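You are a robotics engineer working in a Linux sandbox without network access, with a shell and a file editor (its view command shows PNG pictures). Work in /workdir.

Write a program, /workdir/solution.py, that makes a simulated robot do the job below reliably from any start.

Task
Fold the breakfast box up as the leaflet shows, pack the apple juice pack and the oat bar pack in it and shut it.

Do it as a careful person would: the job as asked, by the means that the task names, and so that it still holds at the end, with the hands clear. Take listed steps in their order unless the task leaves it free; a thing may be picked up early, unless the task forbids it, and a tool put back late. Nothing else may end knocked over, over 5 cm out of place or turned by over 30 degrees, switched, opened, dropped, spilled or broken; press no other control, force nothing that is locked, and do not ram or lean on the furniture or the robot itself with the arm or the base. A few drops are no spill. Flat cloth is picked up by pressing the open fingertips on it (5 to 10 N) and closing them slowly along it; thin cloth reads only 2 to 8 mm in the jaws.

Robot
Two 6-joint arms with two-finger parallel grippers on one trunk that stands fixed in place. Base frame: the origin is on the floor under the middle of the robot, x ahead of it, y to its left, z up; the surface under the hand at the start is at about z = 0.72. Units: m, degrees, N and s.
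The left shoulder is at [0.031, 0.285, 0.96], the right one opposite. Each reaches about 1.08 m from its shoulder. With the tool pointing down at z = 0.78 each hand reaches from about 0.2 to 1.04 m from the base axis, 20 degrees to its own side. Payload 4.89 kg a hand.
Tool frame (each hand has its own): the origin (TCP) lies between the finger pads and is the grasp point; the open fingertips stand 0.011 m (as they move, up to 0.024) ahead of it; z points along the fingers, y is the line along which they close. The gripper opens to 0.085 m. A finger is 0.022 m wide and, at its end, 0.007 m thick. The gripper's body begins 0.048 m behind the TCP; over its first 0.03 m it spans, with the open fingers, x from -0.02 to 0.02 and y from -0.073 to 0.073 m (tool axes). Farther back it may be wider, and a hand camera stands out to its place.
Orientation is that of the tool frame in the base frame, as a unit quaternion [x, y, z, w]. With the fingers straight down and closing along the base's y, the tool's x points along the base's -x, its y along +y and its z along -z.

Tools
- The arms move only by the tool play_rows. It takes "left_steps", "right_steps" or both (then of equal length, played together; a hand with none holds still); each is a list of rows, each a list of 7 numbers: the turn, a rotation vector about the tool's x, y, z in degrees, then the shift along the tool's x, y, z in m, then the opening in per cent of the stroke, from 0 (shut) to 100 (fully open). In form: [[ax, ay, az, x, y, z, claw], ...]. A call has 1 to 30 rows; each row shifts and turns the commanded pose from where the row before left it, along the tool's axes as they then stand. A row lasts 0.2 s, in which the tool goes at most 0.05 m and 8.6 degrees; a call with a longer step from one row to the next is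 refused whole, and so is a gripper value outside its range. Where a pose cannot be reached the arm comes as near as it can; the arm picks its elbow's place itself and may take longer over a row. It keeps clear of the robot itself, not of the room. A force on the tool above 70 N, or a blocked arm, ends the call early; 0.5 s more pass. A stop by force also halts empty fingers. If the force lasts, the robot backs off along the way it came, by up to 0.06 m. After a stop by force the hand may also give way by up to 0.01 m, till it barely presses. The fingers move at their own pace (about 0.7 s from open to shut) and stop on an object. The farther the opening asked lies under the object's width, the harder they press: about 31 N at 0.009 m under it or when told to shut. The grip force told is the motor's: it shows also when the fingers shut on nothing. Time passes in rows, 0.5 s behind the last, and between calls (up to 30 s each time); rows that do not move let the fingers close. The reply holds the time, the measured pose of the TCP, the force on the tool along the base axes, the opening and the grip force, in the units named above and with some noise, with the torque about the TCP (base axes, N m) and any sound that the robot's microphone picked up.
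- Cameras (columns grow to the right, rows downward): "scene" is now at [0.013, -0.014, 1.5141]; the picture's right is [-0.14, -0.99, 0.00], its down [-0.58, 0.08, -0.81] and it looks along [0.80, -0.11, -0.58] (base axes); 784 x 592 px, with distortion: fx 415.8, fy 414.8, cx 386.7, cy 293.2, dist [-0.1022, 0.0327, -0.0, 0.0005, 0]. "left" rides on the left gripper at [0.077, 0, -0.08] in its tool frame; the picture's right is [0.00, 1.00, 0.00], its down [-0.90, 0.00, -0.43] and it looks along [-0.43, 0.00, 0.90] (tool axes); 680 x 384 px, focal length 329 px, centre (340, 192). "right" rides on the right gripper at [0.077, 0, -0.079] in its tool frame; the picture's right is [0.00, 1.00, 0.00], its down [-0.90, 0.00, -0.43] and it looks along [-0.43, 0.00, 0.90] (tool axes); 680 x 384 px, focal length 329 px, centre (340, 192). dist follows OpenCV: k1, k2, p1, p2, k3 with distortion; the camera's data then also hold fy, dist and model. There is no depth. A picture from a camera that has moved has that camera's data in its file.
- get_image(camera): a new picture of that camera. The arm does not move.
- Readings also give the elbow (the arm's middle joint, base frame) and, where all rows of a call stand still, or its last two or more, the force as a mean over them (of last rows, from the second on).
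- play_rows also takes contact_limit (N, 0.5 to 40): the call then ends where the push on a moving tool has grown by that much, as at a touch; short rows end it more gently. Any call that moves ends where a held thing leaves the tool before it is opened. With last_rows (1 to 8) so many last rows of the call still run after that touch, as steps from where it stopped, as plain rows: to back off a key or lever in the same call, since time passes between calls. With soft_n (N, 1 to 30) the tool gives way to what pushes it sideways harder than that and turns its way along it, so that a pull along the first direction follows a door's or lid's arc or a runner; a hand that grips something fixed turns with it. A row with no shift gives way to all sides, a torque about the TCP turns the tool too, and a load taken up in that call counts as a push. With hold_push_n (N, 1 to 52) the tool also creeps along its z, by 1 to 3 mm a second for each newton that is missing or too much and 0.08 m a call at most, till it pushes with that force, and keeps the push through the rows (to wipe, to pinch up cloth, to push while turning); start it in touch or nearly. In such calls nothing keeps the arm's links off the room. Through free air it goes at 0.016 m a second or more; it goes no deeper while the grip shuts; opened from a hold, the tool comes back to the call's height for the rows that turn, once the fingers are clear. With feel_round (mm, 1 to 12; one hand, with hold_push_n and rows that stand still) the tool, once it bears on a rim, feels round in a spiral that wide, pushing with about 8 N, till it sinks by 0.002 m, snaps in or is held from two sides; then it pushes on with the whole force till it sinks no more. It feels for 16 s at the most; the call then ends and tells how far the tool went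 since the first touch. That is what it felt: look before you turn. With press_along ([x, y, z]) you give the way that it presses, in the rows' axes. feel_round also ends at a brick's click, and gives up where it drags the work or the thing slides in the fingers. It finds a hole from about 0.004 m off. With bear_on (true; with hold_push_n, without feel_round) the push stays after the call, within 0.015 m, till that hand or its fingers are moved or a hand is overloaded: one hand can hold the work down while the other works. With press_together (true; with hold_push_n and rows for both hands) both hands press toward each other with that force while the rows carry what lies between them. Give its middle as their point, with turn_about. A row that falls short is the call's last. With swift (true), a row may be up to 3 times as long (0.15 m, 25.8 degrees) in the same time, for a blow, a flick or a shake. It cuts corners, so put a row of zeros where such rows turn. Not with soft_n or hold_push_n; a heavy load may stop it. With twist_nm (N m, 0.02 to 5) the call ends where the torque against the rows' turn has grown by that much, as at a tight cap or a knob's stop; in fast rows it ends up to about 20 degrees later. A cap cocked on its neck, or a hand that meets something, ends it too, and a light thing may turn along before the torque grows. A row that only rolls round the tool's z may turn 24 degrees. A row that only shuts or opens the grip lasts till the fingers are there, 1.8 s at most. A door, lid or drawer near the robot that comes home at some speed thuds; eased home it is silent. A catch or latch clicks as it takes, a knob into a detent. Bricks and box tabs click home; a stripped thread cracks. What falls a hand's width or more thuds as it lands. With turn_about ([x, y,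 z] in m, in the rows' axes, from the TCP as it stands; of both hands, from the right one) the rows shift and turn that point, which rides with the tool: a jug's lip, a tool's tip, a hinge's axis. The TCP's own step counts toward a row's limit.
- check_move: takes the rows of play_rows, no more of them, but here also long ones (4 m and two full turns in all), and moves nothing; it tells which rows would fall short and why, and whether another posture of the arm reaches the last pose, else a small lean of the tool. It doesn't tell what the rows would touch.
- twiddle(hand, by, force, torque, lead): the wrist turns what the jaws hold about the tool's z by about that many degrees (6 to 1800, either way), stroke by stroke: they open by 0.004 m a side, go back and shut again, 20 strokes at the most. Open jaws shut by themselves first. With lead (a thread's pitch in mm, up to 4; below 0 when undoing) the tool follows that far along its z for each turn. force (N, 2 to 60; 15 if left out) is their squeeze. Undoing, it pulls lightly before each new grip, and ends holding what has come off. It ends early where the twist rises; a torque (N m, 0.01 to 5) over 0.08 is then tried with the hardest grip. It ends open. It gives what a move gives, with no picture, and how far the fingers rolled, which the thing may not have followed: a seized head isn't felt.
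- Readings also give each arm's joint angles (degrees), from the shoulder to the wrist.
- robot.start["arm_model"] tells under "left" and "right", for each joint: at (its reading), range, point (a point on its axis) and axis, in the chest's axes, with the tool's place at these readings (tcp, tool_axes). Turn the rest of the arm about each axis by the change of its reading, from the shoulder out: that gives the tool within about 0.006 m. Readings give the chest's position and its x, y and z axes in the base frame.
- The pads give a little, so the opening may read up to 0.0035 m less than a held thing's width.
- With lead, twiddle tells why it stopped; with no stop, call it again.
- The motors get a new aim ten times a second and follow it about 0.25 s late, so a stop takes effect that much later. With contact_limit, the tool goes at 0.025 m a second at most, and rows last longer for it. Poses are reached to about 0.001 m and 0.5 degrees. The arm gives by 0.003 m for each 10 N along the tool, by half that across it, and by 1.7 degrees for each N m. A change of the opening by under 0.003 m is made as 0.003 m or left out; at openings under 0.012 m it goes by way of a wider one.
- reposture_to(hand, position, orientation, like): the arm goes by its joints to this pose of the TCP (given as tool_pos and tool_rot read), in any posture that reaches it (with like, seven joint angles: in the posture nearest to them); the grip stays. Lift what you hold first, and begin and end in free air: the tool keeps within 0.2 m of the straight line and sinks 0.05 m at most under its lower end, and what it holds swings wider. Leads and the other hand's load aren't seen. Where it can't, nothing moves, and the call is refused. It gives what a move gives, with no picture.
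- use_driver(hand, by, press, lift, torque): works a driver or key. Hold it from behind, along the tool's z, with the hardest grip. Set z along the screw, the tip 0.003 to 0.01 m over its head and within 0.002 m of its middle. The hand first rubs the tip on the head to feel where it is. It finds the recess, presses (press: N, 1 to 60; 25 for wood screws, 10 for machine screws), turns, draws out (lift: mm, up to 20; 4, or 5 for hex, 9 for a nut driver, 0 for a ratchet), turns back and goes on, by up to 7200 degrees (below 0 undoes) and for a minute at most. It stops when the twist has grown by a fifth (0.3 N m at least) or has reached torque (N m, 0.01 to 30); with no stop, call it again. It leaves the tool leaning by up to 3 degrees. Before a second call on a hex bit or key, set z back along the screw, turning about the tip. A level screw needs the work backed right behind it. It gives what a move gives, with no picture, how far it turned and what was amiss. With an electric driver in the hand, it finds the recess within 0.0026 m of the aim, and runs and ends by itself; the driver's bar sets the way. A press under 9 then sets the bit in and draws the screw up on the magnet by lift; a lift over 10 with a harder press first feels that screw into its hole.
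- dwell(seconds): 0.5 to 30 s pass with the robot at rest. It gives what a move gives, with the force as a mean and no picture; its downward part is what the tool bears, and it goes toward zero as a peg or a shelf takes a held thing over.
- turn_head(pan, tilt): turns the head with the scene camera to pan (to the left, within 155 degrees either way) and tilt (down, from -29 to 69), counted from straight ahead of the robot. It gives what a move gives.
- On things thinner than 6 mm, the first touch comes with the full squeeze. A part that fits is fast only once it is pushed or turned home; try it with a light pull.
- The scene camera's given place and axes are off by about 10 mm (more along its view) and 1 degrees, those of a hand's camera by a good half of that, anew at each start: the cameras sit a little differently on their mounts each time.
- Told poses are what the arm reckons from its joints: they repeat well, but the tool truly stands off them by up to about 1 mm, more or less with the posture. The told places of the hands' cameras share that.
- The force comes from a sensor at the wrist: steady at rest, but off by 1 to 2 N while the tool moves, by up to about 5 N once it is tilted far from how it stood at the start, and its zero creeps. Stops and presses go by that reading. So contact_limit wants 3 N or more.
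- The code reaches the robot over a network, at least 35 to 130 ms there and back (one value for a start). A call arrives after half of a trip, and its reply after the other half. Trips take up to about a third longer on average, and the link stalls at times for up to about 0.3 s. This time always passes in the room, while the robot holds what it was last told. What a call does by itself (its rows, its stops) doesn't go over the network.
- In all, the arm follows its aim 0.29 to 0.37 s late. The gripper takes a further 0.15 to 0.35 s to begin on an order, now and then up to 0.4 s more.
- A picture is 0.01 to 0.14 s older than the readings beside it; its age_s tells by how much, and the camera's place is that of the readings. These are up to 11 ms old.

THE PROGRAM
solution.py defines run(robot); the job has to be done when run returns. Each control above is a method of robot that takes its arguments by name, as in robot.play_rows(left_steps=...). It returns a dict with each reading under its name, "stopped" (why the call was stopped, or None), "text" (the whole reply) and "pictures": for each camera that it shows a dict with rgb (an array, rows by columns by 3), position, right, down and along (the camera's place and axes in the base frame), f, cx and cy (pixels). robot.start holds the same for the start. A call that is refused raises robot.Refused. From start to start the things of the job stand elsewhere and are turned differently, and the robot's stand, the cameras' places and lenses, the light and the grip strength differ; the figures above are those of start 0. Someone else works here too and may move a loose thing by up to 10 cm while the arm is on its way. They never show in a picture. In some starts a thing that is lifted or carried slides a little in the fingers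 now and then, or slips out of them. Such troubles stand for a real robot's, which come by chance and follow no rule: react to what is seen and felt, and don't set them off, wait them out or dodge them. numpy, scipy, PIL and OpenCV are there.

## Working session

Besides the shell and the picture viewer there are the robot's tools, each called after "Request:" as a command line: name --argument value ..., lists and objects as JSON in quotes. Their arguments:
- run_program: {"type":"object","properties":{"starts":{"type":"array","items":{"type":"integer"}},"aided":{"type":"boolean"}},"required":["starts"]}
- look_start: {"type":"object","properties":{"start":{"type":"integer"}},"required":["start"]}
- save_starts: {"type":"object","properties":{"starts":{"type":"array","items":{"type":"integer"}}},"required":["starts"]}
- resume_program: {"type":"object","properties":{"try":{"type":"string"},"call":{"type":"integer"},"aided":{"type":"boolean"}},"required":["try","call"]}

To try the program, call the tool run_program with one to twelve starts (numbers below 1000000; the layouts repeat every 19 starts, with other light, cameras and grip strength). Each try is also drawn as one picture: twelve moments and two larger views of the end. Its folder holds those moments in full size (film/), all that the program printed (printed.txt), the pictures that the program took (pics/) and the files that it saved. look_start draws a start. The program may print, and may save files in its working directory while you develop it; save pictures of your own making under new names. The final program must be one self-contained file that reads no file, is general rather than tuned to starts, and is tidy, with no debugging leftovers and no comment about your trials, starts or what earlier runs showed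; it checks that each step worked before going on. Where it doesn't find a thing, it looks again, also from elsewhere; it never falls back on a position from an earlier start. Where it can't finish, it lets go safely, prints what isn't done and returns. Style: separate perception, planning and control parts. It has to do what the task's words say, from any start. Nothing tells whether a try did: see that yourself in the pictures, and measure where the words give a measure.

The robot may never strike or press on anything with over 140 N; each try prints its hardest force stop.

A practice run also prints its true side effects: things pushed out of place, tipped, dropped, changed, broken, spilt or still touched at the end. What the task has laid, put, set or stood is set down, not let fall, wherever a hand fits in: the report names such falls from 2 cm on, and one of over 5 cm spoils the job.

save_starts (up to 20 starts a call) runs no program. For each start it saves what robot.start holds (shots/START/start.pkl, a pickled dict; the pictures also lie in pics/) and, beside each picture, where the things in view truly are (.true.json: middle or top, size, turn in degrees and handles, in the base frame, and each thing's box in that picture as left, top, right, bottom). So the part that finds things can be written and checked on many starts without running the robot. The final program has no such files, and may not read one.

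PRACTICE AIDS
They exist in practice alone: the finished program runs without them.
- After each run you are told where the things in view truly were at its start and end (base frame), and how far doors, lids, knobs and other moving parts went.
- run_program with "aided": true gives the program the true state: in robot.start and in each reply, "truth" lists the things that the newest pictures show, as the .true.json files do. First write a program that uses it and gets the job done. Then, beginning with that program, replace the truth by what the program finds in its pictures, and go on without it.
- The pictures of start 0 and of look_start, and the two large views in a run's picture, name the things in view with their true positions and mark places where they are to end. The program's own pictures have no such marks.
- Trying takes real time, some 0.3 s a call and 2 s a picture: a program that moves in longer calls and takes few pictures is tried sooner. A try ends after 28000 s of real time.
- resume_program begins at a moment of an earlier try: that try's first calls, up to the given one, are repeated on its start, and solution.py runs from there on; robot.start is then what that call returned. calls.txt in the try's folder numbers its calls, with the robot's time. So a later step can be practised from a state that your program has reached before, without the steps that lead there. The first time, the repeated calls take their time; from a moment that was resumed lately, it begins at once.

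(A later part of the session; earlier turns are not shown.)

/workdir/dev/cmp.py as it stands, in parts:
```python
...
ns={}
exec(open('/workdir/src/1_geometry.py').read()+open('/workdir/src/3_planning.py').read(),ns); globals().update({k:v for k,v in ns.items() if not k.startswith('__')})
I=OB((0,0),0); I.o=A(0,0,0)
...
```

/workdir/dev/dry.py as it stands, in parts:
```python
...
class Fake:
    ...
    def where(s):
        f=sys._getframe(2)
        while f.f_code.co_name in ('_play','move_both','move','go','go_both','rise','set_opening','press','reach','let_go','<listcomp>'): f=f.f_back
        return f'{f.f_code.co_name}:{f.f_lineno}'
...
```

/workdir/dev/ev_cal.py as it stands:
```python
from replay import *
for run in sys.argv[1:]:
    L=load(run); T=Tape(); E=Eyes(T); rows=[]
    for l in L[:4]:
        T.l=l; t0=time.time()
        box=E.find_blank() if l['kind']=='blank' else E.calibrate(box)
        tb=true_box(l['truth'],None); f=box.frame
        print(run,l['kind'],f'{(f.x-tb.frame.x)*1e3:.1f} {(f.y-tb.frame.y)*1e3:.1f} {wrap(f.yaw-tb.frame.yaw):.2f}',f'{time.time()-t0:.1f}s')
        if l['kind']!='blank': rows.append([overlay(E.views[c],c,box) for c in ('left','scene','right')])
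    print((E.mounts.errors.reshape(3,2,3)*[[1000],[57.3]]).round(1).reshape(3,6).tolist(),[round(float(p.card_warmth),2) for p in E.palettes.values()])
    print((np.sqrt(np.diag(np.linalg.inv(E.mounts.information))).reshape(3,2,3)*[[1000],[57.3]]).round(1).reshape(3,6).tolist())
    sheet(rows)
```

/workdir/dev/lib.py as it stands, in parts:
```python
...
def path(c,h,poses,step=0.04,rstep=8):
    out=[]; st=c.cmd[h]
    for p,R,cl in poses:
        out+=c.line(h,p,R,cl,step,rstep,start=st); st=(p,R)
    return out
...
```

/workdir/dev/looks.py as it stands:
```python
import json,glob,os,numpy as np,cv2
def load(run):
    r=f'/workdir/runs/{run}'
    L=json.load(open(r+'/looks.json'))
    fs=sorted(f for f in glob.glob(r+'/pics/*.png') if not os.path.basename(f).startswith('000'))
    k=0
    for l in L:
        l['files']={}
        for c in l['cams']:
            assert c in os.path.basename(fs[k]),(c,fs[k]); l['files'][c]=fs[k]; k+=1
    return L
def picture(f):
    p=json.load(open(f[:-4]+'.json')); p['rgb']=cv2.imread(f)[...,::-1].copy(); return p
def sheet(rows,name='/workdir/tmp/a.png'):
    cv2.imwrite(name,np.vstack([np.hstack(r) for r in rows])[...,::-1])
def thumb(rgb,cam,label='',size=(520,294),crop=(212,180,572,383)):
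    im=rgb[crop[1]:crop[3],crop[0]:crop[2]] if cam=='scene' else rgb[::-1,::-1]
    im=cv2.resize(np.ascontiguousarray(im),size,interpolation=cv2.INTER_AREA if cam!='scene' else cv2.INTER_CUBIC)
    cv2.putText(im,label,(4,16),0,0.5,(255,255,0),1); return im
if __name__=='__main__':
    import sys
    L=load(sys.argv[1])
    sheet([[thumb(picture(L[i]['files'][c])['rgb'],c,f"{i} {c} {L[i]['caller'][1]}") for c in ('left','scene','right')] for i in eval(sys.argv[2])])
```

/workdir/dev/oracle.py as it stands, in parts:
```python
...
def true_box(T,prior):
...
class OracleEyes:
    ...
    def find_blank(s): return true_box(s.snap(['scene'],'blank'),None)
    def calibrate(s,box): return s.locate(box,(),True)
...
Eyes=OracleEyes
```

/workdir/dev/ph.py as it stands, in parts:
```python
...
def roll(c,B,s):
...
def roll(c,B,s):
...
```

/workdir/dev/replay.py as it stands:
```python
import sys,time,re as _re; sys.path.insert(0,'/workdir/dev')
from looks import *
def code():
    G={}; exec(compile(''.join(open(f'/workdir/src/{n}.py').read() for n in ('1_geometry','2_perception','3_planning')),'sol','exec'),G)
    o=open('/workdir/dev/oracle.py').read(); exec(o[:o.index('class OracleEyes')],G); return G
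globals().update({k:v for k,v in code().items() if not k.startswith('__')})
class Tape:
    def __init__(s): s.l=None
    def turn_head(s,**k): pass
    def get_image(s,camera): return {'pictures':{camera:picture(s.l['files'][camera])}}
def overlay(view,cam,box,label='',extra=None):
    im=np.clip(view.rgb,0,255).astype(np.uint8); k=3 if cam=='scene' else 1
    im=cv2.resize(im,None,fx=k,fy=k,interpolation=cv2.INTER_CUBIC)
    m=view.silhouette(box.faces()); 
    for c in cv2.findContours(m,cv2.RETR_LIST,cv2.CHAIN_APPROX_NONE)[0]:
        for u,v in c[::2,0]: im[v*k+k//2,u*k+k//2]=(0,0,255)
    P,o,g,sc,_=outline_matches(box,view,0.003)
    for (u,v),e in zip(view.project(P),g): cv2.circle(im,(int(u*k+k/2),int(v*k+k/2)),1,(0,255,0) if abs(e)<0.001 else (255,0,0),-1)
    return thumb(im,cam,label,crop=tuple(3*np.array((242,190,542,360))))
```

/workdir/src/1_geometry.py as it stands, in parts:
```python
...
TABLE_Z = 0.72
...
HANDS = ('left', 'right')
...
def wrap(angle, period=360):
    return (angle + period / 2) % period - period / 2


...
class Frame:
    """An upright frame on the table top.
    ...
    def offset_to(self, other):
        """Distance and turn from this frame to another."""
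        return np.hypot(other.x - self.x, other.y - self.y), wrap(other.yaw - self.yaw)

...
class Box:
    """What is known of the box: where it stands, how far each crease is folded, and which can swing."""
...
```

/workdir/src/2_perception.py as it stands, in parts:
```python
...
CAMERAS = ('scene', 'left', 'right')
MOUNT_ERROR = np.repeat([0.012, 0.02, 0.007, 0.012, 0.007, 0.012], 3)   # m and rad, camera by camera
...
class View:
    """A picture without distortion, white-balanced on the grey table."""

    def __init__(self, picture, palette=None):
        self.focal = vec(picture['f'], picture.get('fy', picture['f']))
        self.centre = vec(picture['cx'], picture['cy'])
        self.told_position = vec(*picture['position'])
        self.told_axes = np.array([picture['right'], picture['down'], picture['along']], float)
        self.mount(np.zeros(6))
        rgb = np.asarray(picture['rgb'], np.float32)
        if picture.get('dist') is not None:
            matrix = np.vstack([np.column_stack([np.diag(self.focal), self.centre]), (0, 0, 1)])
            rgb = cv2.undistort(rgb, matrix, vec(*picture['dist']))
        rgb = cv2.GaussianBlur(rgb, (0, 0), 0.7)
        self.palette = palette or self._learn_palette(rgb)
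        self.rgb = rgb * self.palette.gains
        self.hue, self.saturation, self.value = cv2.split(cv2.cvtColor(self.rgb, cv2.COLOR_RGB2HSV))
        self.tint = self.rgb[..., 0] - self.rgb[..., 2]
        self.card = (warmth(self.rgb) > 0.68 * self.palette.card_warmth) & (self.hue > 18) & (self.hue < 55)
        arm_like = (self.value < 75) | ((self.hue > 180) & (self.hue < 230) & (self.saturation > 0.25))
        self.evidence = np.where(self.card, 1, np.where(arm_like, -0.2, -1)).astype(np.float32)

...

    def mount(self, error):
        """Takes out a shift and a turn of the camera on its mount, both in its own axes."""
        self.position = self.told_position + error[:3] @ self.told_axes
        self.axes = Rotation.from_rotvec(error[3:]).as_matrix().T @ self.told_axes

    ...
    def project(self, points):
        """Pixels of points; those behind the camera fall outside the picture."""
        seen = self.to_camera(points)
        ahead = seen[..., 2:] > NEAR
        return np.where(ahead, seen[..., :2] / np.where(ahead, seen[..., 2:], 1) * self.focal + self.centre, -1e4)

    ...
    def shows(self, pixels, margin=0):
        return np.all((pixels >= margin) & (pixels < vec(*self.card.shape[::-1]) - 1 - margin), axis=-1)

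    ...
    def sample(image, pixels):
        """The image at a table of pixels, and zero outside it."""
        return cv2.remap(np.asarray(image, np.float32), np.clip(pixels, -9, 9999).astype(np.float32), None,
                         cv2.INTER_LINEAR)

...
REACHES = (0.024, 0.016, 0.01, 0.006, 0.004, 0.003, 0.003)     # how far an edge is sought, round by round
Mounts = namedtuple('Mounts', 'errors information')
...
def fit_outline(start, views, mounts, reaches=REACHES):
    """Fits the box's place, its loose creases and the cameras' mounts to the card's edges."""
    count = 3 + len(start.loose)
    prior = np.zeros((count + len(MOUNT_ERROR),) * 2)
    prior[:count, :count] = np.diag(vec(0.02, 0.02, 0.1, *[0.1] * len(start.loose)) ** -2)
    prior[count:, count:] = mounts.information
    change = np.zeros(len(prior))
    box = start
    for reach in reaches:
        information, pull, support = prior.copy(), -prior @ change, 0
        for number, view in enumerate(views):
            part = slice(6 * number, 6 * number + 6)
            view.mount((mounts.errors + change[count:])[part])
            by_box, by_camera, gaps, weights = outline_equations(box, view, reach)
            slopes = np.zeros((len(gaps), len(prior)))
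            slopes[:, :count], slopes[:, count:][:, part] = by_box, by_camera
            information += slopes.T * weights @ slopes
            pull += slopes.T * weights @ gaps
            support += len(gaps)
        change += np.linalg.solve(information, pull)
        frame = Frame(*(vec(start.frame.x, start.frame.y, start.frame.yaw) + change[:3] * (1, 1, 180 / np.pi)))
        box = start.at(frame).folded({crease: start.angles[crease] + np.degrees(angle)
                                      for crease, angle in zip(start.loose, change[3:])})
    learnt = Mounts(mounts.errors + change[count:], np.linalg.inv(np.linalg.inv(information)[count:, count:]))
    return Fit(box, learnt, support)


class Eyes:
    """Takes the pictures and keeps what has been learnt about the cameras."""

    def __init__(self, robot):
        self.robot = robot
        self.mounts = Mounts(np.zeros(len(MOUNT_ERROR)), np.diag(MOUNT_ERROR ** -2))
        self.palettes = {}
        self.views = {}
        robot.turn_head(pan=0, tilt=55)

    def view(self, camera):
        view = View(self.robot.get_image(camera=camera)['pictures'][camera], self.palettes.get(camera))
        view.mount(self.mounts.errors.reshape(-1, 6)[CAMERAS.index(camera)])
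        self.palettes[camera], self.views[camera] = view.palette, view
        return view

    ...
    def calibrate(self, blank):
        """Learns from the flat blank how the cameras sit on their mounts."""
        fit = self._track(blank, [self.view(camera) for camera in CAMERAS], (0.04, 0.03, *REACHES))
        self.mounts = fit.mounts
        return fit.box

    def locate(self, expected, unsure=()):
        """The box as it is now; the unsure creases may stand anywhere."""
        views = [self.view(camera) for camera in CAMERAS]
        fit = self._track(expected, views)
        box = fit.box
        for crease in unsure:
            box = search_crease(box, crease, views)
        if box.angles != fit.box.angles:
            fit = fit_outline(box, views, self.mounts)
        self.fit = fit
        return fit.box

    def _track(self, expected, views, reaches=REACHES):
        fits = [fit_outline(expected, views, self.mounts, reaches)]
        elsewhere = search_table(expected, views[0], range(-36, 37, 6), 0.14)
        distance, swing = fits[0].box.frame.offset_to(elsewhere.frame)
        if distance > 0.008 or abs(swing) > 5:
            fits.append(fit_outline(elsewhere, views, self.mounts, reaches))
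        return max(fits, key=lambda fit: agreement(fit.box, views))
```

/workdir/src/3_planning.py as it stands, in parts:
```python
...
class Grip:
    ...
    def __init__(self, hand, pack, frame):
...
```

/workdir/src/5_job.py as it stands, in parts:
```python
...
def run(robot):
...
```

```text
truly, at the end (base frame, m): breakfast box middle [0.64, -0.018, 0.721], turned -122.0 degrees; apple juice pack middle [0.656, 0.258, 0.736], turned 59.0 degrees; breakfast box inside top [0.643, -0.02, 0.723], turned -122.0 degrees; oat bar pack middle [0.642, -0.334, 0.729], turned -102.0 degrees; green hopper middle [0.64, 0.365, 0.767], turned -83.0 degrees; breakfast box left front ear middle [0.624, 0.13, 0.721], turned to -0.0 degrees (shut 90.0, open 0.0); breakfast box left inner wall middle [0.748, 0.154, 0.721], turned to 0.0 degrees (shut 90.0, open 0.0); hopper lid middle [0.535, 0.35, 0.733], turned -80.0 degrees; breakfast box right lid wing middle [0.739, -0.208, 0.721], turned to 0.0 degrees (shut 90.0, open 0.0); breakfast box left wall top middle [0.728, 0.122, 0.721], turned to 0.0 degrees (shut 90.0, open 0.0); breakfast box right back ear middle [0.656, -0.165, 0.721], turned to 0.0 degrees (shut 90.0, open 0.0); breakfast box right inner wall middle [0.532, -0.19, 0.721], turned to 0.0 degrees (shut 90.0, open 0.0); breakfast box left outer wall middle [0.708, 0.09, 0.721], turned to -0.0 degrees (shut 90.0, open 0.0); chute middle [0.63, 0.47, 0.762], turned -85.0 degrees; breakfast box right wall top middle [0.551, -0.158, 0.721], turned to 0.0 degrees (shut 90.0, open 0.0); breakfast box right outer wall middle [0.572, -0.126, 0.721], turned to -0.0 degrees (shut 90.0, open 0.0)
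truly, parts that move: breakfast box right lid wing turns from 90 (shut) to 0 (open) degrees: 0 at the start, 0 to 0 on the way, 0 at the end; breakfast box right back ear turns from 90 (shut) to 0 (open) degrees: 0 at the start, 0 to 0 on the way, 0 at the end; breakfast box right inner wall turns from 90 (shut) to 0 (open) degrees: 0 at the start, 0 to 0 on the way, 0 at the end; breakfast box right wall top turns from 90 (shut) to 0 (open) degrees: 0 at the start, 0 to 0 on the way, 0 at the end; breakfast box left front ear turns from 90 (shut) to 0 (open) degrees: -0 at the start, -0 to -0 on the way, -0 at the end; breakfast box right outer wall turns from 90 (shut) to 0 (open) degrees: -0 at the start, -0 to -0 on the way, -0 at the end; breakfast box front wall turns from 90 (shut) to 0 (open) degrees: 0 at the start, 0 to 0 on the way, 0 at the end; breakfast box left outer wall turns from 90 (shut) to 0 (open) degrees: -0 at the start, -0 to -0 on the way, -0 at the end
The box is folded, packed and shut.

start 31: the program ran to its end; ended at 22 s after 21 calls; force stops 0; side effects: none; picture: runs/057_start31/film.png
truly, at the start (base frame, m): breakfast box middle [0.563, -0.037, 0.721], turned -101.0 degrees; apple juice pack middle [0.744, 0.159, 0.736], turned 26.0 degrees; breakfast box inside top [0.567, -0.037, 0.723], turned -101.0 degrees; oat bar pack middle [0.686, -0.304, 0.729], turned -50.0 degrees; breakfast box left inner wall middle [0.602, 0.163, 0.721], turned to 0.0 degrees (shut 90.0, open 0.0); breakfast box left wall top middle [0.595, 0.126, 0.721], turned to 0.0 degrees (shut 90.0, open 0.0); breakfast box left outer wall middle [0.588, 0.089, 0.721], turned to -0.0 degrees (shut 90.0, open 0.0); breakfast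 box left back ear middle [0.676, 0.06, 0.721], turned to 0.0 degrees (shut 90.0, open 0.0); breakfast box left front ear middle [0.495, 0.095, 0.721], turned to -0.0 degrees (shut 90.0, open 0.0); green hopper middle [0.64, 0.415, 0.767], turned -83.0 degrees; breakfast box left lid wing middle [0.766, 0.033, 0.721], turned to 0.0 degrees (shut 90.0, open 0.0); breakfast box back wall middle [0.655, -0.055, 0.721], turned to -0.0 degrees (shut 90.0, open 0.0); breakfast box front wall middle [0.472, -0.019, 0.721], turned to 0.0 degrees (shut 90.0, open 0.0); hopper lid middle [0.535, 0.4, 0.733], turned -80.0 degrees; breakfast box right lid wing middle [0.725, -0.178, 0.721], turned to 0.0 degrees (shut 90.0, open 0.0); breakfast box right back ear middle [0.631, -0.169, 0.721], turned to 0.0 degrees (shut 90.0, open 0.0)
truly, at the end (base frame, m): breakfast box middle [0.563, -0.037, 0.721], turned -101.0 degrees; apple juice pack middle [0.744, 0.159, 0.736], turned 26.0 degrees; breakfast box inside top [0.567, -0.037, 0.723], turned -101.0 degrees; oat bar pack middle [0.686, -0.304, 0.729], turned -50.0 degrees; breakfast box right lid wing middle [0.725, -0.178, 0.721], turned to 0.0 degrees (shut 90.0, open 0.0); breakfast box left back ear middle [0.676, 0.06, 0.721], turned to 0.0 degrees (shut 90.0, open 0.0); breakfast box left lid wing middle [0.766, 0.033, 0.721], turned to 0.0 degrees (shut 90.0, open 0.0); breakfast box right back ear middle [0.631, -0.169, 0.721], turned to 0.0 degrees (shut 90.0, open 0.0); breakfast box left inner wall middle [0.602, 0.163, 0.721], turned to 0.0 degrees (shut 90.0, open 0.0); breakfast box left wall top middle [0.595, 0.126, 0.721], turned to 0.0 degrees (shut 90.0, open 0.0); breakfast box right inner wall middle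 [0.524, -0.236, 0.721], turned to 0.0 degrees (shut 90.0, open 0.0); breakfast box left outer wall middle [0.588, 0.089, 0.721], turned to -0.0 degrees (shut 90.0, open 0.0); breakfast box right wall top middle [0.531, -0.199, 0.721], turned to 0.0 degrees (shut 90.0, open 0.0); breakfast box right outer wall middle [0.539, -0.162, 0.721], turned to -0.0 degrees (shut 90.0, open 0.0); breakfast box lid middle [0.745, -0.072, 0.721], turned to -0.0 degrees (shut 90.0, open 0.0); breakfast box back wall middle [0.655, -0.055, 0.721], turned to -0.0 degrees (shut 90.0, open 0.0)
truly, parts that move: breakfast box left inner wall turns from 90 (shut) to 0 (open) degrees: 0 at the start, 0 to 0 on the way, 0 at the end; breakfast box left wall top turns from 90 (shut) to 0 (open) degrees: 0 at the start, 0 to 0 on the way, 0 at the end; breakfast box left outer wall turns from 90 (shut) to 0 (open) degrees: -0 at the start, -0 to -0 on the way, -0 at the end; breakfast box left back ear turns from 90 (shut) to 0 (open) degrees: 0 at the start, 0 to 0 on the way, 0 at the end; breakfast box left front ear turns from 90 (shut) to 0 (open) degrees: -0 at the start, -0 to -0 on the way, -0 at the end; breakfast box left lid wing turns from 90 (shut) to 0 (open) degrees: 0 at the start, 0 to 0 on the way, 0 at the end; breakfast box back wall turns from 90 (shut) to 0 (open) degrees: -0 at the start, -0 to -0 on the way, -0 at the end; breakfast box front wall turns from 90 (shut) to 0 (open) degrees: 0 at the start, 0 to 0 on the way, 0 at the end
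The box is folded, packed and shut.

start 32: the program ran to its end; ended at 23 s after 21 calls; force stops 0; side effects: none; picture: runs/057_start32/film.png
truly, at the start (base frame, m): breakfast box middle [0.674, 0.076, 0.721], turned -56.0 degrees; apple juice pack middle [0.911, 0.388, 0.736], turned 95.0 degrees; breakfast box inside top [0.677, 0.078, 0.723], turned -56.0 degrees; oat bar pack middle [0.933, -0.168, 0.729], turned 74.0 degrees; breakfast box right inner wall middle [0.786, -0.093, 0.721], turned to 0.0 degrees (shut 90.0, open 0.0); breakfast box right front ear middle [0.661, -0.072, 0.721], turned to -0.0 degrees (shut 90.0, open 0.0); breakfast box right wall top middle [0.765, -0.062, 0.721], turned to 0.0 degrees (shut 90.0, open 0.0); breakfast box left inner wall middle [0.561, 0.245, 0.721], turned to 0.0 degrees (shut 90.0, open 0.0); breakfast box left wall top middle [0.582, 0.214, 0.721], turned to 0.0 degrees (shut 90.0, open 0.0); breakfast box right outer wall middle [0.744, -0.03, 0.721], turned to -0.0 degrees (shut 90.0, open 0.0); breakfast box left back ear middle [0.686, 0.224, 0.721], turned to 0.0 degrees (shut 90.0, open 0.0); breakfast box left outer wall middle [0.603, 0.183, 0.721], turned to -0.0 degrees (shut 90.0, open 0.0); breakfast box left lid wing middle [0.769, 0.269, 0.721], turned to 0.0 degrees (shut 90.0, open 0.0); hopper lid middle [0.635, 0.55, 0.733], turned -80.0 degrees; green hopper middle [0.74, 0.565, 0.767], turned -83.0 degrees; breakfast box left front ear middle [0.532, 0.122, 0.721], turned to -0.0 degrees (shut 90.0, open 0.0)
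truly, at the end (base frame, m): breakfast box middle [0.674, 0.076, 0.721], turned -56.0 degrees; apple juice pack middle [0.911, 0.388, 0.736], turned 95.0 degrees; breakfast box inside top [0.677, 0.078, 0.723], turned -56.0 degrees; oat bar pack middle [0.933, -0.168, 0.729], turned 74.0 degrees; breakfast box right inner wall middle [0.786, -0.093, 0.721], turned to 0.0 degrees (shut 90.0, open 0.0); breakfast box tuck flap middle [0.902, 0.228, 0.721], turned to -0.0 degrees (shut 90.0, open 0.0); breakfast box right wall top middle [0.765, -0.062, 0.721], turned to 0.0 degrees (shut 90.0, open 0.0); breakfast box left lid wing middle [0.769, 0.269, 0.721], turned to 0.0 degrees (shut 90.0, open 0.0); green hopper middle [0.74, 0.565, 0.767], turned -83.0 degrees; breakfast box right back ear middle [0.815, 0.03, 0.721], turned to 0.0 degrees (shut 90.0, open 0.0); breakfast box right outer wall middle [0.744, -0.03, 0.721], turned to -0.0 degrees (shut 90.0, open 0.0); breakfast box lid middle [0.828, 0.179, 0.721], turned to -0.0 degrees (shut 90.0, open 0.0); leaflet middle [1.069, 0.63, 0.853], turned -90.0 degrees; breakfast box right lid wing middle [0.888, 0.089, 0.721], turned to 0.0 degrees (shut 90.0, open 0.0); breakfast box right front ear middle [0.661, -0.072, 0.721], turned to -0.0 degrees (shut 90.0, open 0.0); breakfast box left back ear middle [0.686, 0.224, 0.721], turned to 0.0 degrees (shut 90.0, open 0.0)
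truly, parts that move: breakfast box right inner wall turns from 90 (shut) to 0 (open) degrees: 0 at the start, 0 to 0 on the way, 0 at the end; breakfast box right front ear turns from 90 (shut) to 0 (open) degrees: -0 at the start, -0 to -0 on the way, -0 at the end; breakfast box right wall top turns from 90 (shut) to 0 (open) degrees: 0 at the start, 0 to 0 on the way, 0 at the end; breakfast box left inner wall turns from 90 (shut) to 0 (open) degrees: 0 at the start, 0 to 0 on the way, 0 at the end; breakfast box left wall top turns from 90 (shut) to 0 (open) degrees: 0 at the start, 0 to 0 on the way, 0 at the end; breakfast box right outer wall turns from 90 (shut) to 0 (open) degrees: -0 at the start, -0 to -0 on the way, -0 at the end; breakfast box left back ear turns from 90 (shut) to 0 (open) degrees: 0 at the start, 0 to 0 on the way, 0 at the end; breakfast box left outer wall turns from 90 (shut) to 0 (open) degrees: -0 at the start, -0 to -0 on the way, -0 at the end
The box is folded, packed and shut.

start 33: the program ran to its end; ended at 22 s after 21 calls; force stops 0; side effects: none; picture: runs/057_start33/film.png
truly, at the start (base frame, m): breakfast box middle [0.656, -0.115, 0.721], turned -54.0 degrees; apple juice pack middle [0.775, 0.315, 0.736], turned -174.0 degrees; breakfast box inside top [0.659, -0.113, 0.723], turned -54.0 degrees; oat bar pack middle [0.853, -0.394, 0.729], turned -92.0 degrees; green hopper middle [0.64, 0.415, 0.767], turned -83.0 degrees; breakfast box left lid wing middle [0.742, 0.081, 0.721], turned to 0.0 degrees (shut 90.0, open 0.0); breakfast box right front ear middle [0.649, -0.264, 0.721], turned to -0.0 degrees (shut 90.0, open 0.0); breakfast box left back ear middle [0.662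, 0.033, 0.721], turned to 0.0 degrees (shut 90.0, open 0.0); hopper lid middle [0.535, 0.4, 0.733], turned -80.0 degrees; breakfast box front wall middle [0.58, -0.17, 0.721], turned to 0.0 degrees (shut 90.0, open 0.0); chute middle [0.63, 0.52, 0.762], turned -85.0 degrees; breakfast box tuck flap middle [0.877, 0.045, 0.721], turned to -0.0 degrees (shut 90.0, open 0.0); leaflet middle [0.969, 0.48, 0.853], turned -90.0 degrees; breakfast box right outer wall middle [0.731, -0.219, 0.721], turned to -0.0 degrees (shut 90.0, open 0.0); breakfast box lid middle [0.806, -0.006, 0.721], turned to -0.0 degrees (shut 90.0, open 0.0); breakfast box right wall top middle [0.753, -0.25, 0.721], turned to 0.0 degrees (shut 90.0, open 0.0)
truly, at the end (base frame, m): breakfast box middle [0.656, -0.115, 0.721], turned -54.0 degrees; apple juice pack middle [0.775, 0.315, 0.736], turned -174.0 degrees; breakfast box inside top [0.659, -0.113, 0.723], turned -54.0 degrees; oat bar pack middle [0.853, -0.394, 0.729], turned -92.0 degrees; green hopper middle [0.64, 0.415, 0.767], turned -83.0 degrees; breakfast box right inner wall middle [0.775, -0.28, 0.721], turned to 0.0 degrees (shut 90.0, open 0.0); breakfast box right wall top middle [0.753, -0.25, 0.721], turned to 0.0 degrees (shut 90.0, open 0.0); leaflet middle [0.969, 0.48, 0.853], turned -90.0 degrees; breakfast box right outer wall middle [0.731, -0.219, 0.721], turned to -0.0 degrees (shut 90.0, open 0.0); chute middle [0.63, 0.52, 0.762], turned -85.0 degrees; breakfast box right front ear middle [0.649, -0.264, 0.721], turned to -0.0 degrees (shut 90.0, open 0.0); breakfast box right back ear middle [0.799, -0.155, 0.721], turned to 0.0 degrees (shut 90.0, open 0.0); breakfast box left lid wing middle [0.742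, 0.081, 0.721], turned to 0.0 degrees (shut 90.0, open 0.0); hopper lid middle [0.535, 0.4, 0.733], turned -80.0 degrees; breakfast box tuck flap middle [0.877, 0.045, 0.721], turned to -0.0 degrees (shut 90.0, open 0.0); breakfast box right lid wing middle [0.869, -0.094, 0.721], turned to 0.0 degrees (shut 90.0, open 0.0)
truly, parts that move: breakfast box left lid wing turns from 90 (shut) to 0 (open) degrees: 0 at the start, 0 to 0 on the way, 0 at the end; breakfast box right front ear turns from 90 (shut) to 0 (open) degrees: -0 at the start, -0 to -0 on the way, -0 at the end; breakfast box left back ear turns from 90 (shut) to 0 (open) degrees: 0 at the start, 0 to 0 on the way, 0 at the end; breakfast box front wall turns from 90 (shut) to 0 (open) degrees: 0 at the start, 0 to 0 on the way, 0 at the end; breakfast box tuck flap turns from 90 (shut) to 0 (open) degrees: -0 at the start, -0 to -0 on the way, -0 at the end; breakfast box right outer wall turns from 90 (shut) to 0 (open) degrees: -0 at the start, -0 to -0 on the way, -0 at the end; breakfast box lid turns from 90 (shut) to 0 (open) degrees: -0 at the start, -0 to -0 on the way, -0 at the end; breakfast box right wall top turns from 90 (shut) to 0 (open) degrees: 0 at the start, 0 to 0 on the way, 0 at the end
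The box is folded, packed and shut.

start 34: the program ran to its end; ended at 21 s after 21 calls; force stops 0; side effects: none; picture: runs/057_start34/film.png
truly, at the start (base frame, m): breakfast box middle [0.632, 0.028, 0.721], turned -99.0 degrees; apple juice pack middle [0.776, 0.306, 0.736], turned -14.0 degrees; breakfast box inside top [0.636, 0.027, 0.723], turned -99.0 degrees; oat bar pack middle [0.799, -0.281, 0.729], turned 113.0 degrees; breakfast box left front ear middle [0.559, 0.157, 0.721], turned to -0.0 degrees (shut 90.0, open 0.0); breakfast box left wall top middle [0.657, 0.192, 0.721], turned to 0.0 degrees (shut 90.0, open 0.0); breakfast box left inner wall middle [0.663, 0.228, 0.721], turned to 0.0 degrees (shut 90.0, open 0.0); breakfast box left outer wall middle [0.651, 0.154, 0.721], turned to -0.0 degrees (shut 90.0, open 0.0); breakfast box front wall middle [0.539, 0.042, 0.721], turned to 0.0 degrees (shut 90.0, open 0.0); hopper lid middle [0.585, 0.45, 0.733], turned -80.0 degrees; breakfast box left back ear middle [0.741, 0.128, 0.721], turned to 0.0 degrees (shut 90.0, open 0.0); green hopper middle [0.69, 0.465, 0.767], turned -83.0 degrees; breakfast box right front ear middle [0.522, -0.073, 0.721], turned to -0.0 degrees (shut 90.0, open 0.0); breakfast box back wall middle [0.724, 0.013, 0.721], turned to -0.0 degrees (shut 90.0, open 0.0); paddle wheel middle [0.581, 0.553, 0.738], turned 8.0 degrees; breakfast box left lid wing middle [0.832, 0.105, 0.721], turned to 0.0 degrees (shut 90.0, open 0.0)
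truly, at the end (base frame, m): breakfast box middle [0.632, 0.028, 0.721], turned -99.0 degrees; apple juice pack middle [0.776, 0.306, 0.736], turned -14.0 degrees; breakfast box inside top [0.636, 0.027, 0.723], turned -99.0 degrees; oat bar pack middle [0.799, -0.281, 0.729], turned 113.0 degrees; green hopper middle [0.69, 0.465, 0.767], turned -83.0 degrees; breakfast box left inner wall middle [0.663, 0.228, 0.721], turned to 0.0 degrees (shut 90.0, open 0.0); breakfast box right lid wing middle [0.798, -0.108, 0.721], turned to 0.0 degrees (shut 90.0, open 0.0); breakfast box left wall top middle [0.657, 0.192, 0.721], turned to 0.0 degrees (shut 90.0, open 0.0); breakfast box left back ear middle [0.741, 0.128, 0.721], turned to 0.0 degrees (shut 90.0, open 0.0); breakfast box right back ear middle [0.705, -0.102, 0.721], turned to 0.0 degrees (shut 90.0, open 0.0); breakfast box left outer wall middle [0.651, 0.154, 0.721], turned to -0.0 degrees (shut 90.0, open 0.0); breakfast box left lid wing middle [0.832, 0.105, 0.721], turned to 0.0 degrees (shut 90.0, open 0.0); breakfast box right inner wall middle [0.6, -0.173, 0.721], turned to 0.0 degrees (shut 90.0, open 0.0); breakfast box right wall top middle [0.606, -0.136, 0.721], turned to 0.0 degrees (shut 90.0, open 0.0); hopper lid middle [0.585, 0.45, 0.733], turned -80.0 degrees; breakfast box right outer wall middle [0.612, -0.099, 0.721], turned to -0.0 degrees (shut 90.0, open 0.0)
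truly, parts that move: breakfast box left front ear turns from 90 (shut) to 0 (open) degrees: -0 at the start, -0 to -0 on the way, -0 at the end; breakfast box left wall top turns from 90 (shut) to 0 (open) degrees: 0 at the start, 0 to 0 on the way, 0 at the end; breakfast box left inner wall turns from 90 (shut) to 0 (open) degrees: 0 at the start, 0 to 0 on the way, 0 at the end; breakfast box left outer wall turns from 90 (shut) to 0 (open) degrees: -0 at the start, -0 to -0 on the way, -0 at the end; breakfast box front wall turns from 90 (shut) to 0 (open) degrees: 0 at the start, 0 to 0 on the way, 0 at the end; breakfast box left back ear turns from 90 (shut) to 0 (open) degrees: 0 at the start, 0 to 0 on the way, 0 at the end; breakfast box right front ear turns from 90 (shut) to 0 (open) degrees: -0 at the start, -0 to -0 on the way, -0 at the end; breakfast box back wall turns from 90 (shut) to 0 (open) degrees: -0 at the start, -0 to -0 on the way, -0 at the end
The box is folded, packed and shut.
```

```bash
cd /workdir/dev && cat > surveyed.py <<'E'
from replay import *
import pickle
RUNS=sorted(os.path.basename(os.path.dirname(f)) for f in glob.glob('/workdir/runs/*/looks.json'))
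def surveyed(run):
    """Eyes after the survey of a run (yawed pose last), cached."""
    L=load(run); T=Tape(); E=Eyes(T); c=f'/workdir/tmp/cal_{run}.pkl'
    old=int(run[:3])<57; last=2 if old else 3
    if os.path.exists(c):
        m,p,f=pickle.load(open(c,'rb')); E.mounts=Mounts(*m); E.palettes={k:Palette(*v) for k,v in p.items()}; box=Box(Frame(*f))
    else:
        T.l=L[0]; box=E.find_blank()
        for i in (1,2,3): T.l=L[i]; box=E.calibrate(box)
        pickle.dump((tuple(E.mounts),{k:tuple(v) for k,v in E.palettes.items()},(box.frame.x,box.frame.y,box.frame.yaw)),open(c,'wb'))
    T.l=L[last]
    for h in HANDS: E.view(h)
    K={}
    for l in L: K.update(l['truth'])
    E.true_edge=K['green hopper']['centre'][0]-0.19; E.K=K
    return L,T,E,box
def uniq():
    seen={}
    for r in RUNS: seen[int(r.split('start')[1])%19]=r
    return [seen[k] for k in sorted(seen)]
if __name__=='__main__':
    ims=[]
    for r in uniq():
        L,T,E,box=surveyed(r); tb=true_box(L[0]['truth'],None); f=box.frame
        print(r,f'{(f.x-tb.frame.x)*1e3:.1f} {(f.y-tb.frame.y)*1e3:.1f} {wrap(f.yaw-tb.frame.yaw):.2f}',end=' | ')
        P=np.dstack([*np.meshgrid(E.true_edge+np.arange(0.05,-0.05,-0.002),np.arange(0.4,-0.4,-0.002),indexing='ij'),np.full((50,400),TABLE_Z)])
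        ims.append([np.clip(E.views[h].sample(E.views[h].rgb,E.views[h].project(P)),0,255).astype(np.uint8) for h in HANDS])
    sheet(ims)
E
python3 surveyed.py
```

```text
057_start19 -2.6 -0.2 -0.24 | 055_start1 -0.4 -0.0 -0.08 | 057_start21 -1.8 0.6 0.24 | Traceback (most recent call last):
  File "/workdir/dev/surveyed.py", line 27, in <module>
    L,T,E,box=surveyed(r); tb=true_box(L[0]['truth'],None); f=box.frame
              ~~~~~~~~^^^
  File "/workdir/dev/surveyed.py", line 12, in surveyed
    for i in (1,2,3): T.l=L[i]; box=E.calibrate(box)
                                    ~~~~~~~~~~~^^^^^
  File "sol", line 463, in calibrate
  File "sol", line 451, in view
  File "/workdir/dev/replay.py", line 10, in get_image
    def get_image(s,camera): return {'pictures':{camera:picture(s.l['files'][camera])}}
                                                                ~~~~~~~~~~~~^^^^^^^^
KeyError: 'scene'
```

View /workdir/tmp/a.png

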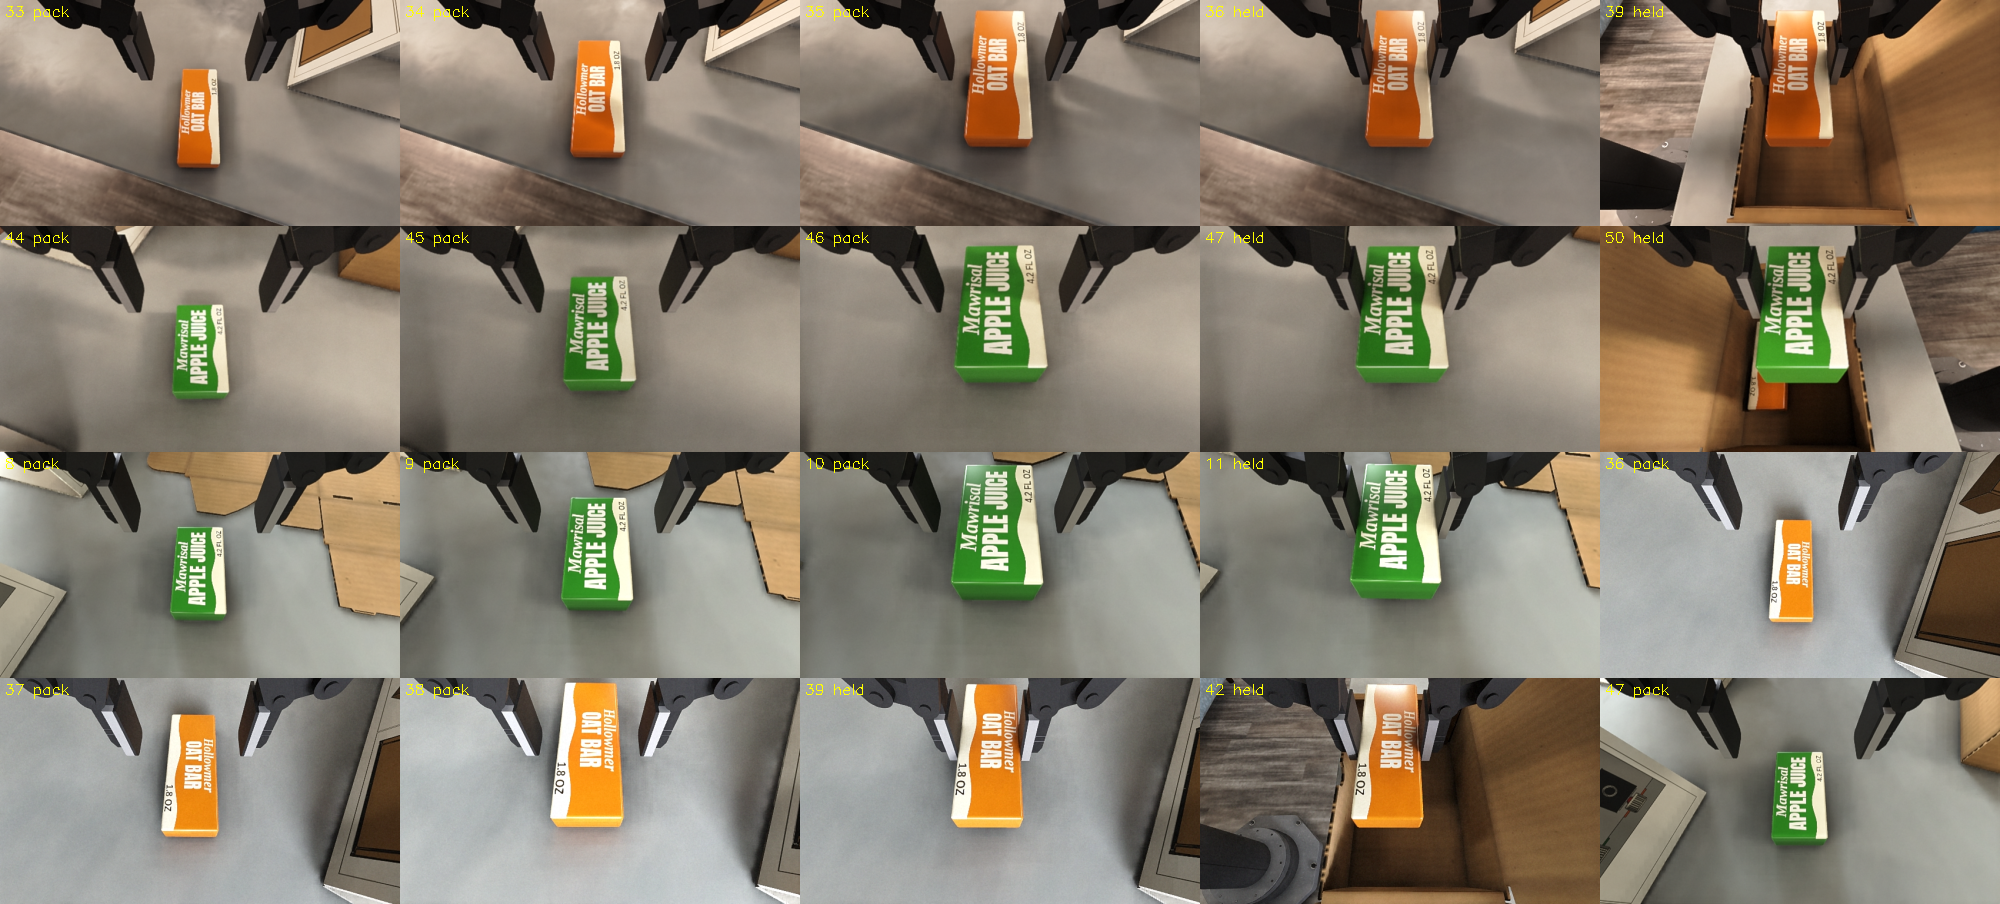

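```bash
cd /workdir/dev && sed -i "s|^def surveyed|RUNS=[r for r in RUNS if [l['kind'] for l in json.load(open(f'/workdir/runs/{r}/looks.json'))[:2]]==['blank','locate'] and json.load(open(f'/workdir/runs/{r}/looks.json'))[1].get('calibrate')]\ndef surveyed|" surveyed.py && python3 surveyed.py
```

```text
057_start19 -2.6 -0.2 -0.24 | 055_start1 -0.4 -0.0 -0.08 | 057_start21 -1.8 0.6 0.24 | 055_start4 0.1 0.4 -0.08 | 057_start25 -1.3 0.7 0.07 | 057_start26 -0.7 0.8 0.07 | 055_start9 0.2 0.3 -0.06 | 057_start29 -0.5 0.7 -0.14 | 057_start30 -1.1 1.0 0.17 | 057_start31 -0.0 1.0 -0.21 | 057_start32 -2.7 -0.4 0.07 | 057_start33 -1.3 -0.4 -0.05 | 057_start34 -3.0 -0.9 0.19 | 052_start16 -0.4 -0.6 -0.06 | 055_start18 0.6 -0.9 -0.11 | 
```

View /workdir/tmp/a.png

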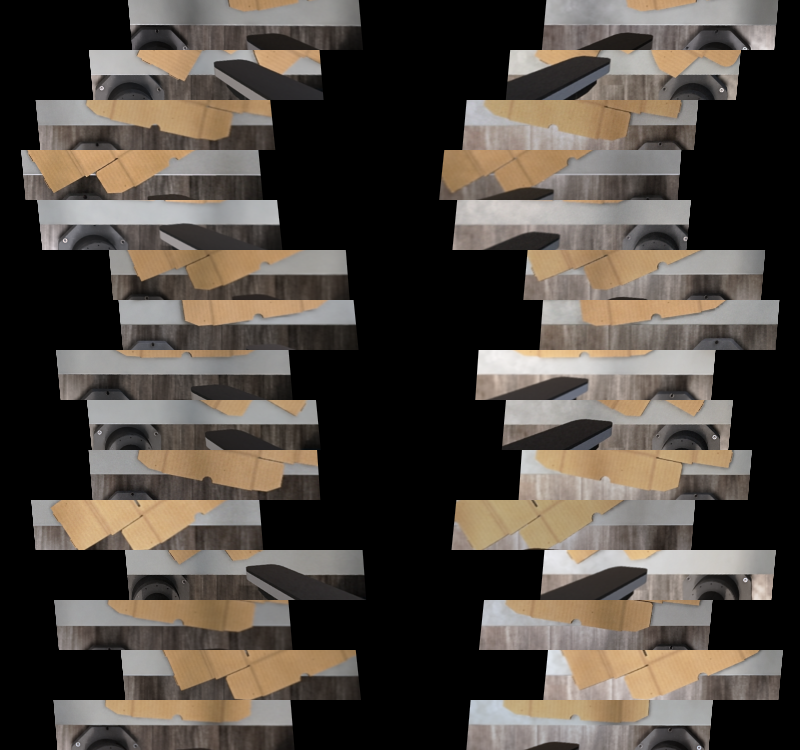

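```bash
cd /workdir/dev && python3 ev_cal.py 057_start32 057_start19 057_start34; cp ../tmp/a.png ../tmp/b.png
```

```text
057_start32 blank 8.9 -9.1 -0.55 0.8s
057_start32 locate 1.6 -1.7 0.05 0.4s
057_start32 locate 2.0 0.1 0.25 0.4s
057_start32 locate -2.4 -0.2 0.22 0.4s
[[0.7, 18.0, 20.0, -0.0, -0.6, -0.1], [-4.5, -5.2, 5.4, -0.2, 0.2, 0.2], [4.3, -1.0, -5.7, 0.1, 0.6, -0.2]] [0.35, 0.39, 0.33]
[[2.6, 2.1, 1.6, 0.1, 0.1, 0.1], [0.5, 0.5, 0.2, 0.1, 0.1, 0.1], [0.5, 0.6, 0.3, 0.1, 0.1, 0.1]]
057_start19 blank 5.7 5.7 0.18 0.7s
057_start19 locate -5.9 1.0 -0.26 0.4s
057_start19 locate -6.2 -0.1 -0.37 0.4s
057_start19 locate -2.5 -0.2 -0.32 0.4s
[[3.8, 11.8, 14.5, 0.1, -0.0, 0.7], [-0.2, 6.4, 9.5, -0.2, 0.0, 0.1], [0.9, 0.6, 3.4, -0.2, 0.0, -0.3]] [0.42, 0.43, 0.4]
[[2.5, 1.6, 1.6, 0.1, 0.1, 0.1], [0.5, 0.6, 0.3, 0.1, 0.1, 0.1], [0.5, 0.6, 0.2, 0.1, 0.1, 0.1]]
057_start34 blank -8.6 17.7 0.60 0.7s
057_start34 locate -6.4 1.4 0.19 0.4s
057_start34 locate -5.7 1.1 0.04 0.4s
057_start34 locate -3.0 -0.8 0.20 0.4s
[[9.7, -1.2, 24.3, -0.6, 0.6, 0.0], [-3.1, -3.5, -2.1, -0.0, 0.3, 0.1], [3.9, 5.0, 10.4, -0.3, 0.1, 0.5]] [0.4, 0.42, 0.34]
[[3.0, 1.7, 1.3, 0.1, 0.2, 0.1], [0.5, 0.6, 0.3, 0.1, 0.1, 0.1], [0.5, 0.6, 0.2, 0.1, 0.1, 0.1]]
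```

```bash
cd /workdir && cat > dev/ed.py <<'E'
def sub(f,a,b):
    f=f if '/' in f else {'G':'/workdir/src/1_geometry.py','V':'/workdir/src/2_perception.py','P':'/workdir/src/3_planning.py','C':'/workdir/src/4_control.py','J':'/workdir/src/5_job.py'}[f]
    s=open(f).read(); assert s.count(a)==1,(f,s.count(a),a); open(f,'w').write(s.replace(a,b))
E
cd dev && python3 - <<'E'
from ed import sub
sub('V','''    def __init__(self, picture, palette=None):
        self.focal''','''    def __init__(self, camera, picture, palette=None):
        self.mount_part = slice(6 * CAMERAS.index(camera), 6 * CAMERAS.index(camera) + 6)
        self.focal''')
sub('V',"        self.mount(np.zeros(6))\n","        self.mount(np.zeros(len(MOUNT_ERROR)))\n")
sub('V','''    def mount(self, error):
        """Takes out a shift and a turn of the camera on its mount, both in its own axes."""
''','''    def mount(self, errors):
        """Takes out a shift and a turn of the camera on its mount, both in its own axes."""
        error = errors[self.mount_part]
''')
sub('V','''        for number, view in enumerate(views):
            part = slice(6 * number, 6 * number + 6)
            view.mount((mounts.errors + change[count:])[part])
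''','''        for view in views:
            view.mount(mounts.errors + change[count:])
''')
sub('V',"slopes[:, count:][:, part] = by_box","slopes[:, count:][:, view.mount_part] = by_box")
sub('V','''        view = View(self.robot.get_image(camera=camera)['pictures'][camera], self.palettes.get(camera))
        view.mount(self.mounts.errors.reshape(-1, 6)[CAMERAS.index(camera)])
''','''        view = View(camera, self.robot.get_image(camera=camera)['pictures'][camera], self.palettes.get(camera))
        view.mount(self.mounts.errors)
''')
sub('V','''        fit = self._track(blank, [self.view(camera) for camera in CAMERAS], (0.04, 0.03, *REACHES))
        self.mounts = fit.mounts
        return fit.box
''','''        views = [self.view(camera) for camera in CAMERAS]
        fit = self._track(blank, views, (0.04, 0.03, *REACHES))
        distance, swing = blank.frame.offset_to(fit.box.frame)
        self.survey = views + (self.survey if distance < 0.012 and abs(swing) < 1.5 else [])
        fit = fit_outline(fit.box, self.survey, Mounts(fit.mounts.errors, np.diag(MOUNT_ERROR ** -2)), REACHES[1:])
        self.mounts = fit.mounts
        return fit.box

    def find_edge(self):
        """The table's near edge, from the last views that the hands took of the blank."""
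        return table_edge([self.views[hand] for hand in HANDS])
''')
sub('V',"        self.views = {}\n","        self.views = {}\n        self.survey = []\n")
sub('V','''class Eyes:
''','''# ---- The table

def table_edge(views):
    """The frame of the near edge: the longest straight line with bare table on its far side alone."""
    xs, ys = np.arange(0.25, 0.75, 0.001), np.arange(-0.4, 0.4, 0.003)
    points = np.dstack([*np.meshgrid(xs, ys, indexing='ij'), np.full((len(xs), len(ys)), TABLE_Z)])
    votes = np.zeros(points.shape[:2], np.float32)
    for view in views:
        pixels = view.project(points)
        shade = np.log(view.sample(view.value, pixels) + 20)
        grey = (view.sample(view.saturation, pixels) < 0.2) & (shade > np.log(100))
        step = abs(np.roll(shade, -2, axis=0) - np.roll(shade, 2, axis=0))
        usable = view.shows(pixels, 8) & np.roll(grey, -4, axis=0) & (view.sample(view.card, pixels) == 0)
        votes += np.where(usable, np.tanh(step / 0.3), 0)
    found = []
    for angle in np.arange(-8, 8.1, 0.25):
        slope = np.tan(np.radians(angle)) * 3
        sheared = cv2.warpAffine(votes, np.array([[1, 0, 0], [slope, 1, -slope * ys.searchsorted(0)]]),
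                                 votes.shape[::-1], flags=cv2.INTER_LINEAR | cv2.WARP_INVERSE_MAP)
        lengths = np.convolve(sheared.sum(axis=1) * 0.003, np.ones(3) / 3, 'same')
        found.append((lengths.max(), xs[lengths.argmax()], angle))
    length, x, angle = max(found)
    print(round(length, 2), end=' ')
    return Frame(x, 0, -90 - angle) if length > 0.1 else None


class Eyes:
''')
E
rm ../tmp/cal_*; cat > ev_edge.py <<'E'
from surveyed import *
for r in (sys.argv[1:] or RUNS):
    L,T,E,box=surveyed(r); tb=true_box(L[0]['truth'],None); f=box.frame; t0=time.time(); e=E.find_edge()
    print(r,f'{(f.x-tb.frame.x)*1e3:.1f} {(f.y-tb.frame.y)*1e3:.1f} {wrap(f.yaw-tb.frame.yaw):.2f}','| edge',e and f'{(e.x-E.true_edge)*1e3:.1f} {e.yaw+90:.2f}',f'{time.time()-t0:.2f}s')
E
python3 ev_edge.py
```

```text
0.45 051_start1 -0.9 -0.2 -0.08 | edge 1.0 0.00 0.08s
0.26 051_start16 -1.2 -1.2 0.08 | edge -1.0 0.25 0.08s
0.63 051_start18 -0.8 -0.7 -0.10 | edge 1.0 -0.25 0.08s
0.26 052_start16 -1.2 -1.2 0.10 | edge -1.0 0.25 0.08s
0.64 052_start18 -0.8 -0.8 -0.12 | edge 1.0 -0.25 0.07s
0.44 055_start1 -0.9 -0.2 -0.07 | edge 1.0 0.00 0.07s
0.63 055_start18 -0.8 -0.8 -0.19 | edge 1.0 -0.25 0.09s
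0.41 055_start4 -0.8 0.8 -0.12 | edge 0.0 0.00 0.07s
0.58 055_start9 -0.7 0.6 -0.09 | edge 2.0 0.00 0.07s
0.7 057_start19 -2.2 -0.1 -0.15 | edge 0.0 0.00 0.07s
0.33 057_start21 -1.3 0.4 0.19 | edge 1.0 0.00 0.07s
0.69 057_start25 -0.5 0.4 0.03 | edge 2.0 0.00 0.08s
0.44 057_start26 -0.2 0.2 -0.06 | edge 2.0 0.00 0.08s
0.7 057_start29 0.1 0.8 -0.17 | edge 2.0 0.00 0.07s
0.68 057_start30 -0.7 0.9 0.12 | edge 2.0 0.00 0.07s
0.31 057_start31 0.3 1.4 -0.11 | edge 2.0 0.00 0.08s
0.3 057_start32 -2.2 -1.0 0.00 | edge 0.0 0.00 0.08s
0.57 057_start33 -0.6 -0.6 -0.05 | edge 2.0 0.00 0.08s
0.43 057_start34 -2.5 -0.5 0.29 | edge -1.0 0.00 0.09s
```

```bash
cd /workdir/dev && python3 - <<'E'
from ed import sub
sub('V',"    print(round(length, 2), end=' ')\n    return Frame(x, 0, -90 - angle)","    return Frame(x - EDGE_ROUNDING, 0, -90 - angle)")
sub('V',"# ---- The table\n","# ---- The table\n\nEDGE_ROUNDING = 0.002\n\n")
E
python3 - <<'E'
from surveyed import *
ims=[]
for r in uniq():
    L,T,E,box=surveyed(r); T.l=L[0]; v=E.view('scene')
    im=np.clip(v.sample(v.rgb,v.project(PLAN_POINTS)),0,255).astype(np.uint8)[::-1,::-1][40:260].copy()
    cv2.putText(im,r,(4,16),0,0.5,(255,255,0),1); ims.append(im)
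sheet([ims[i:i+5] for i in range(0,15,5)])
E
```

```text
(no output)
```

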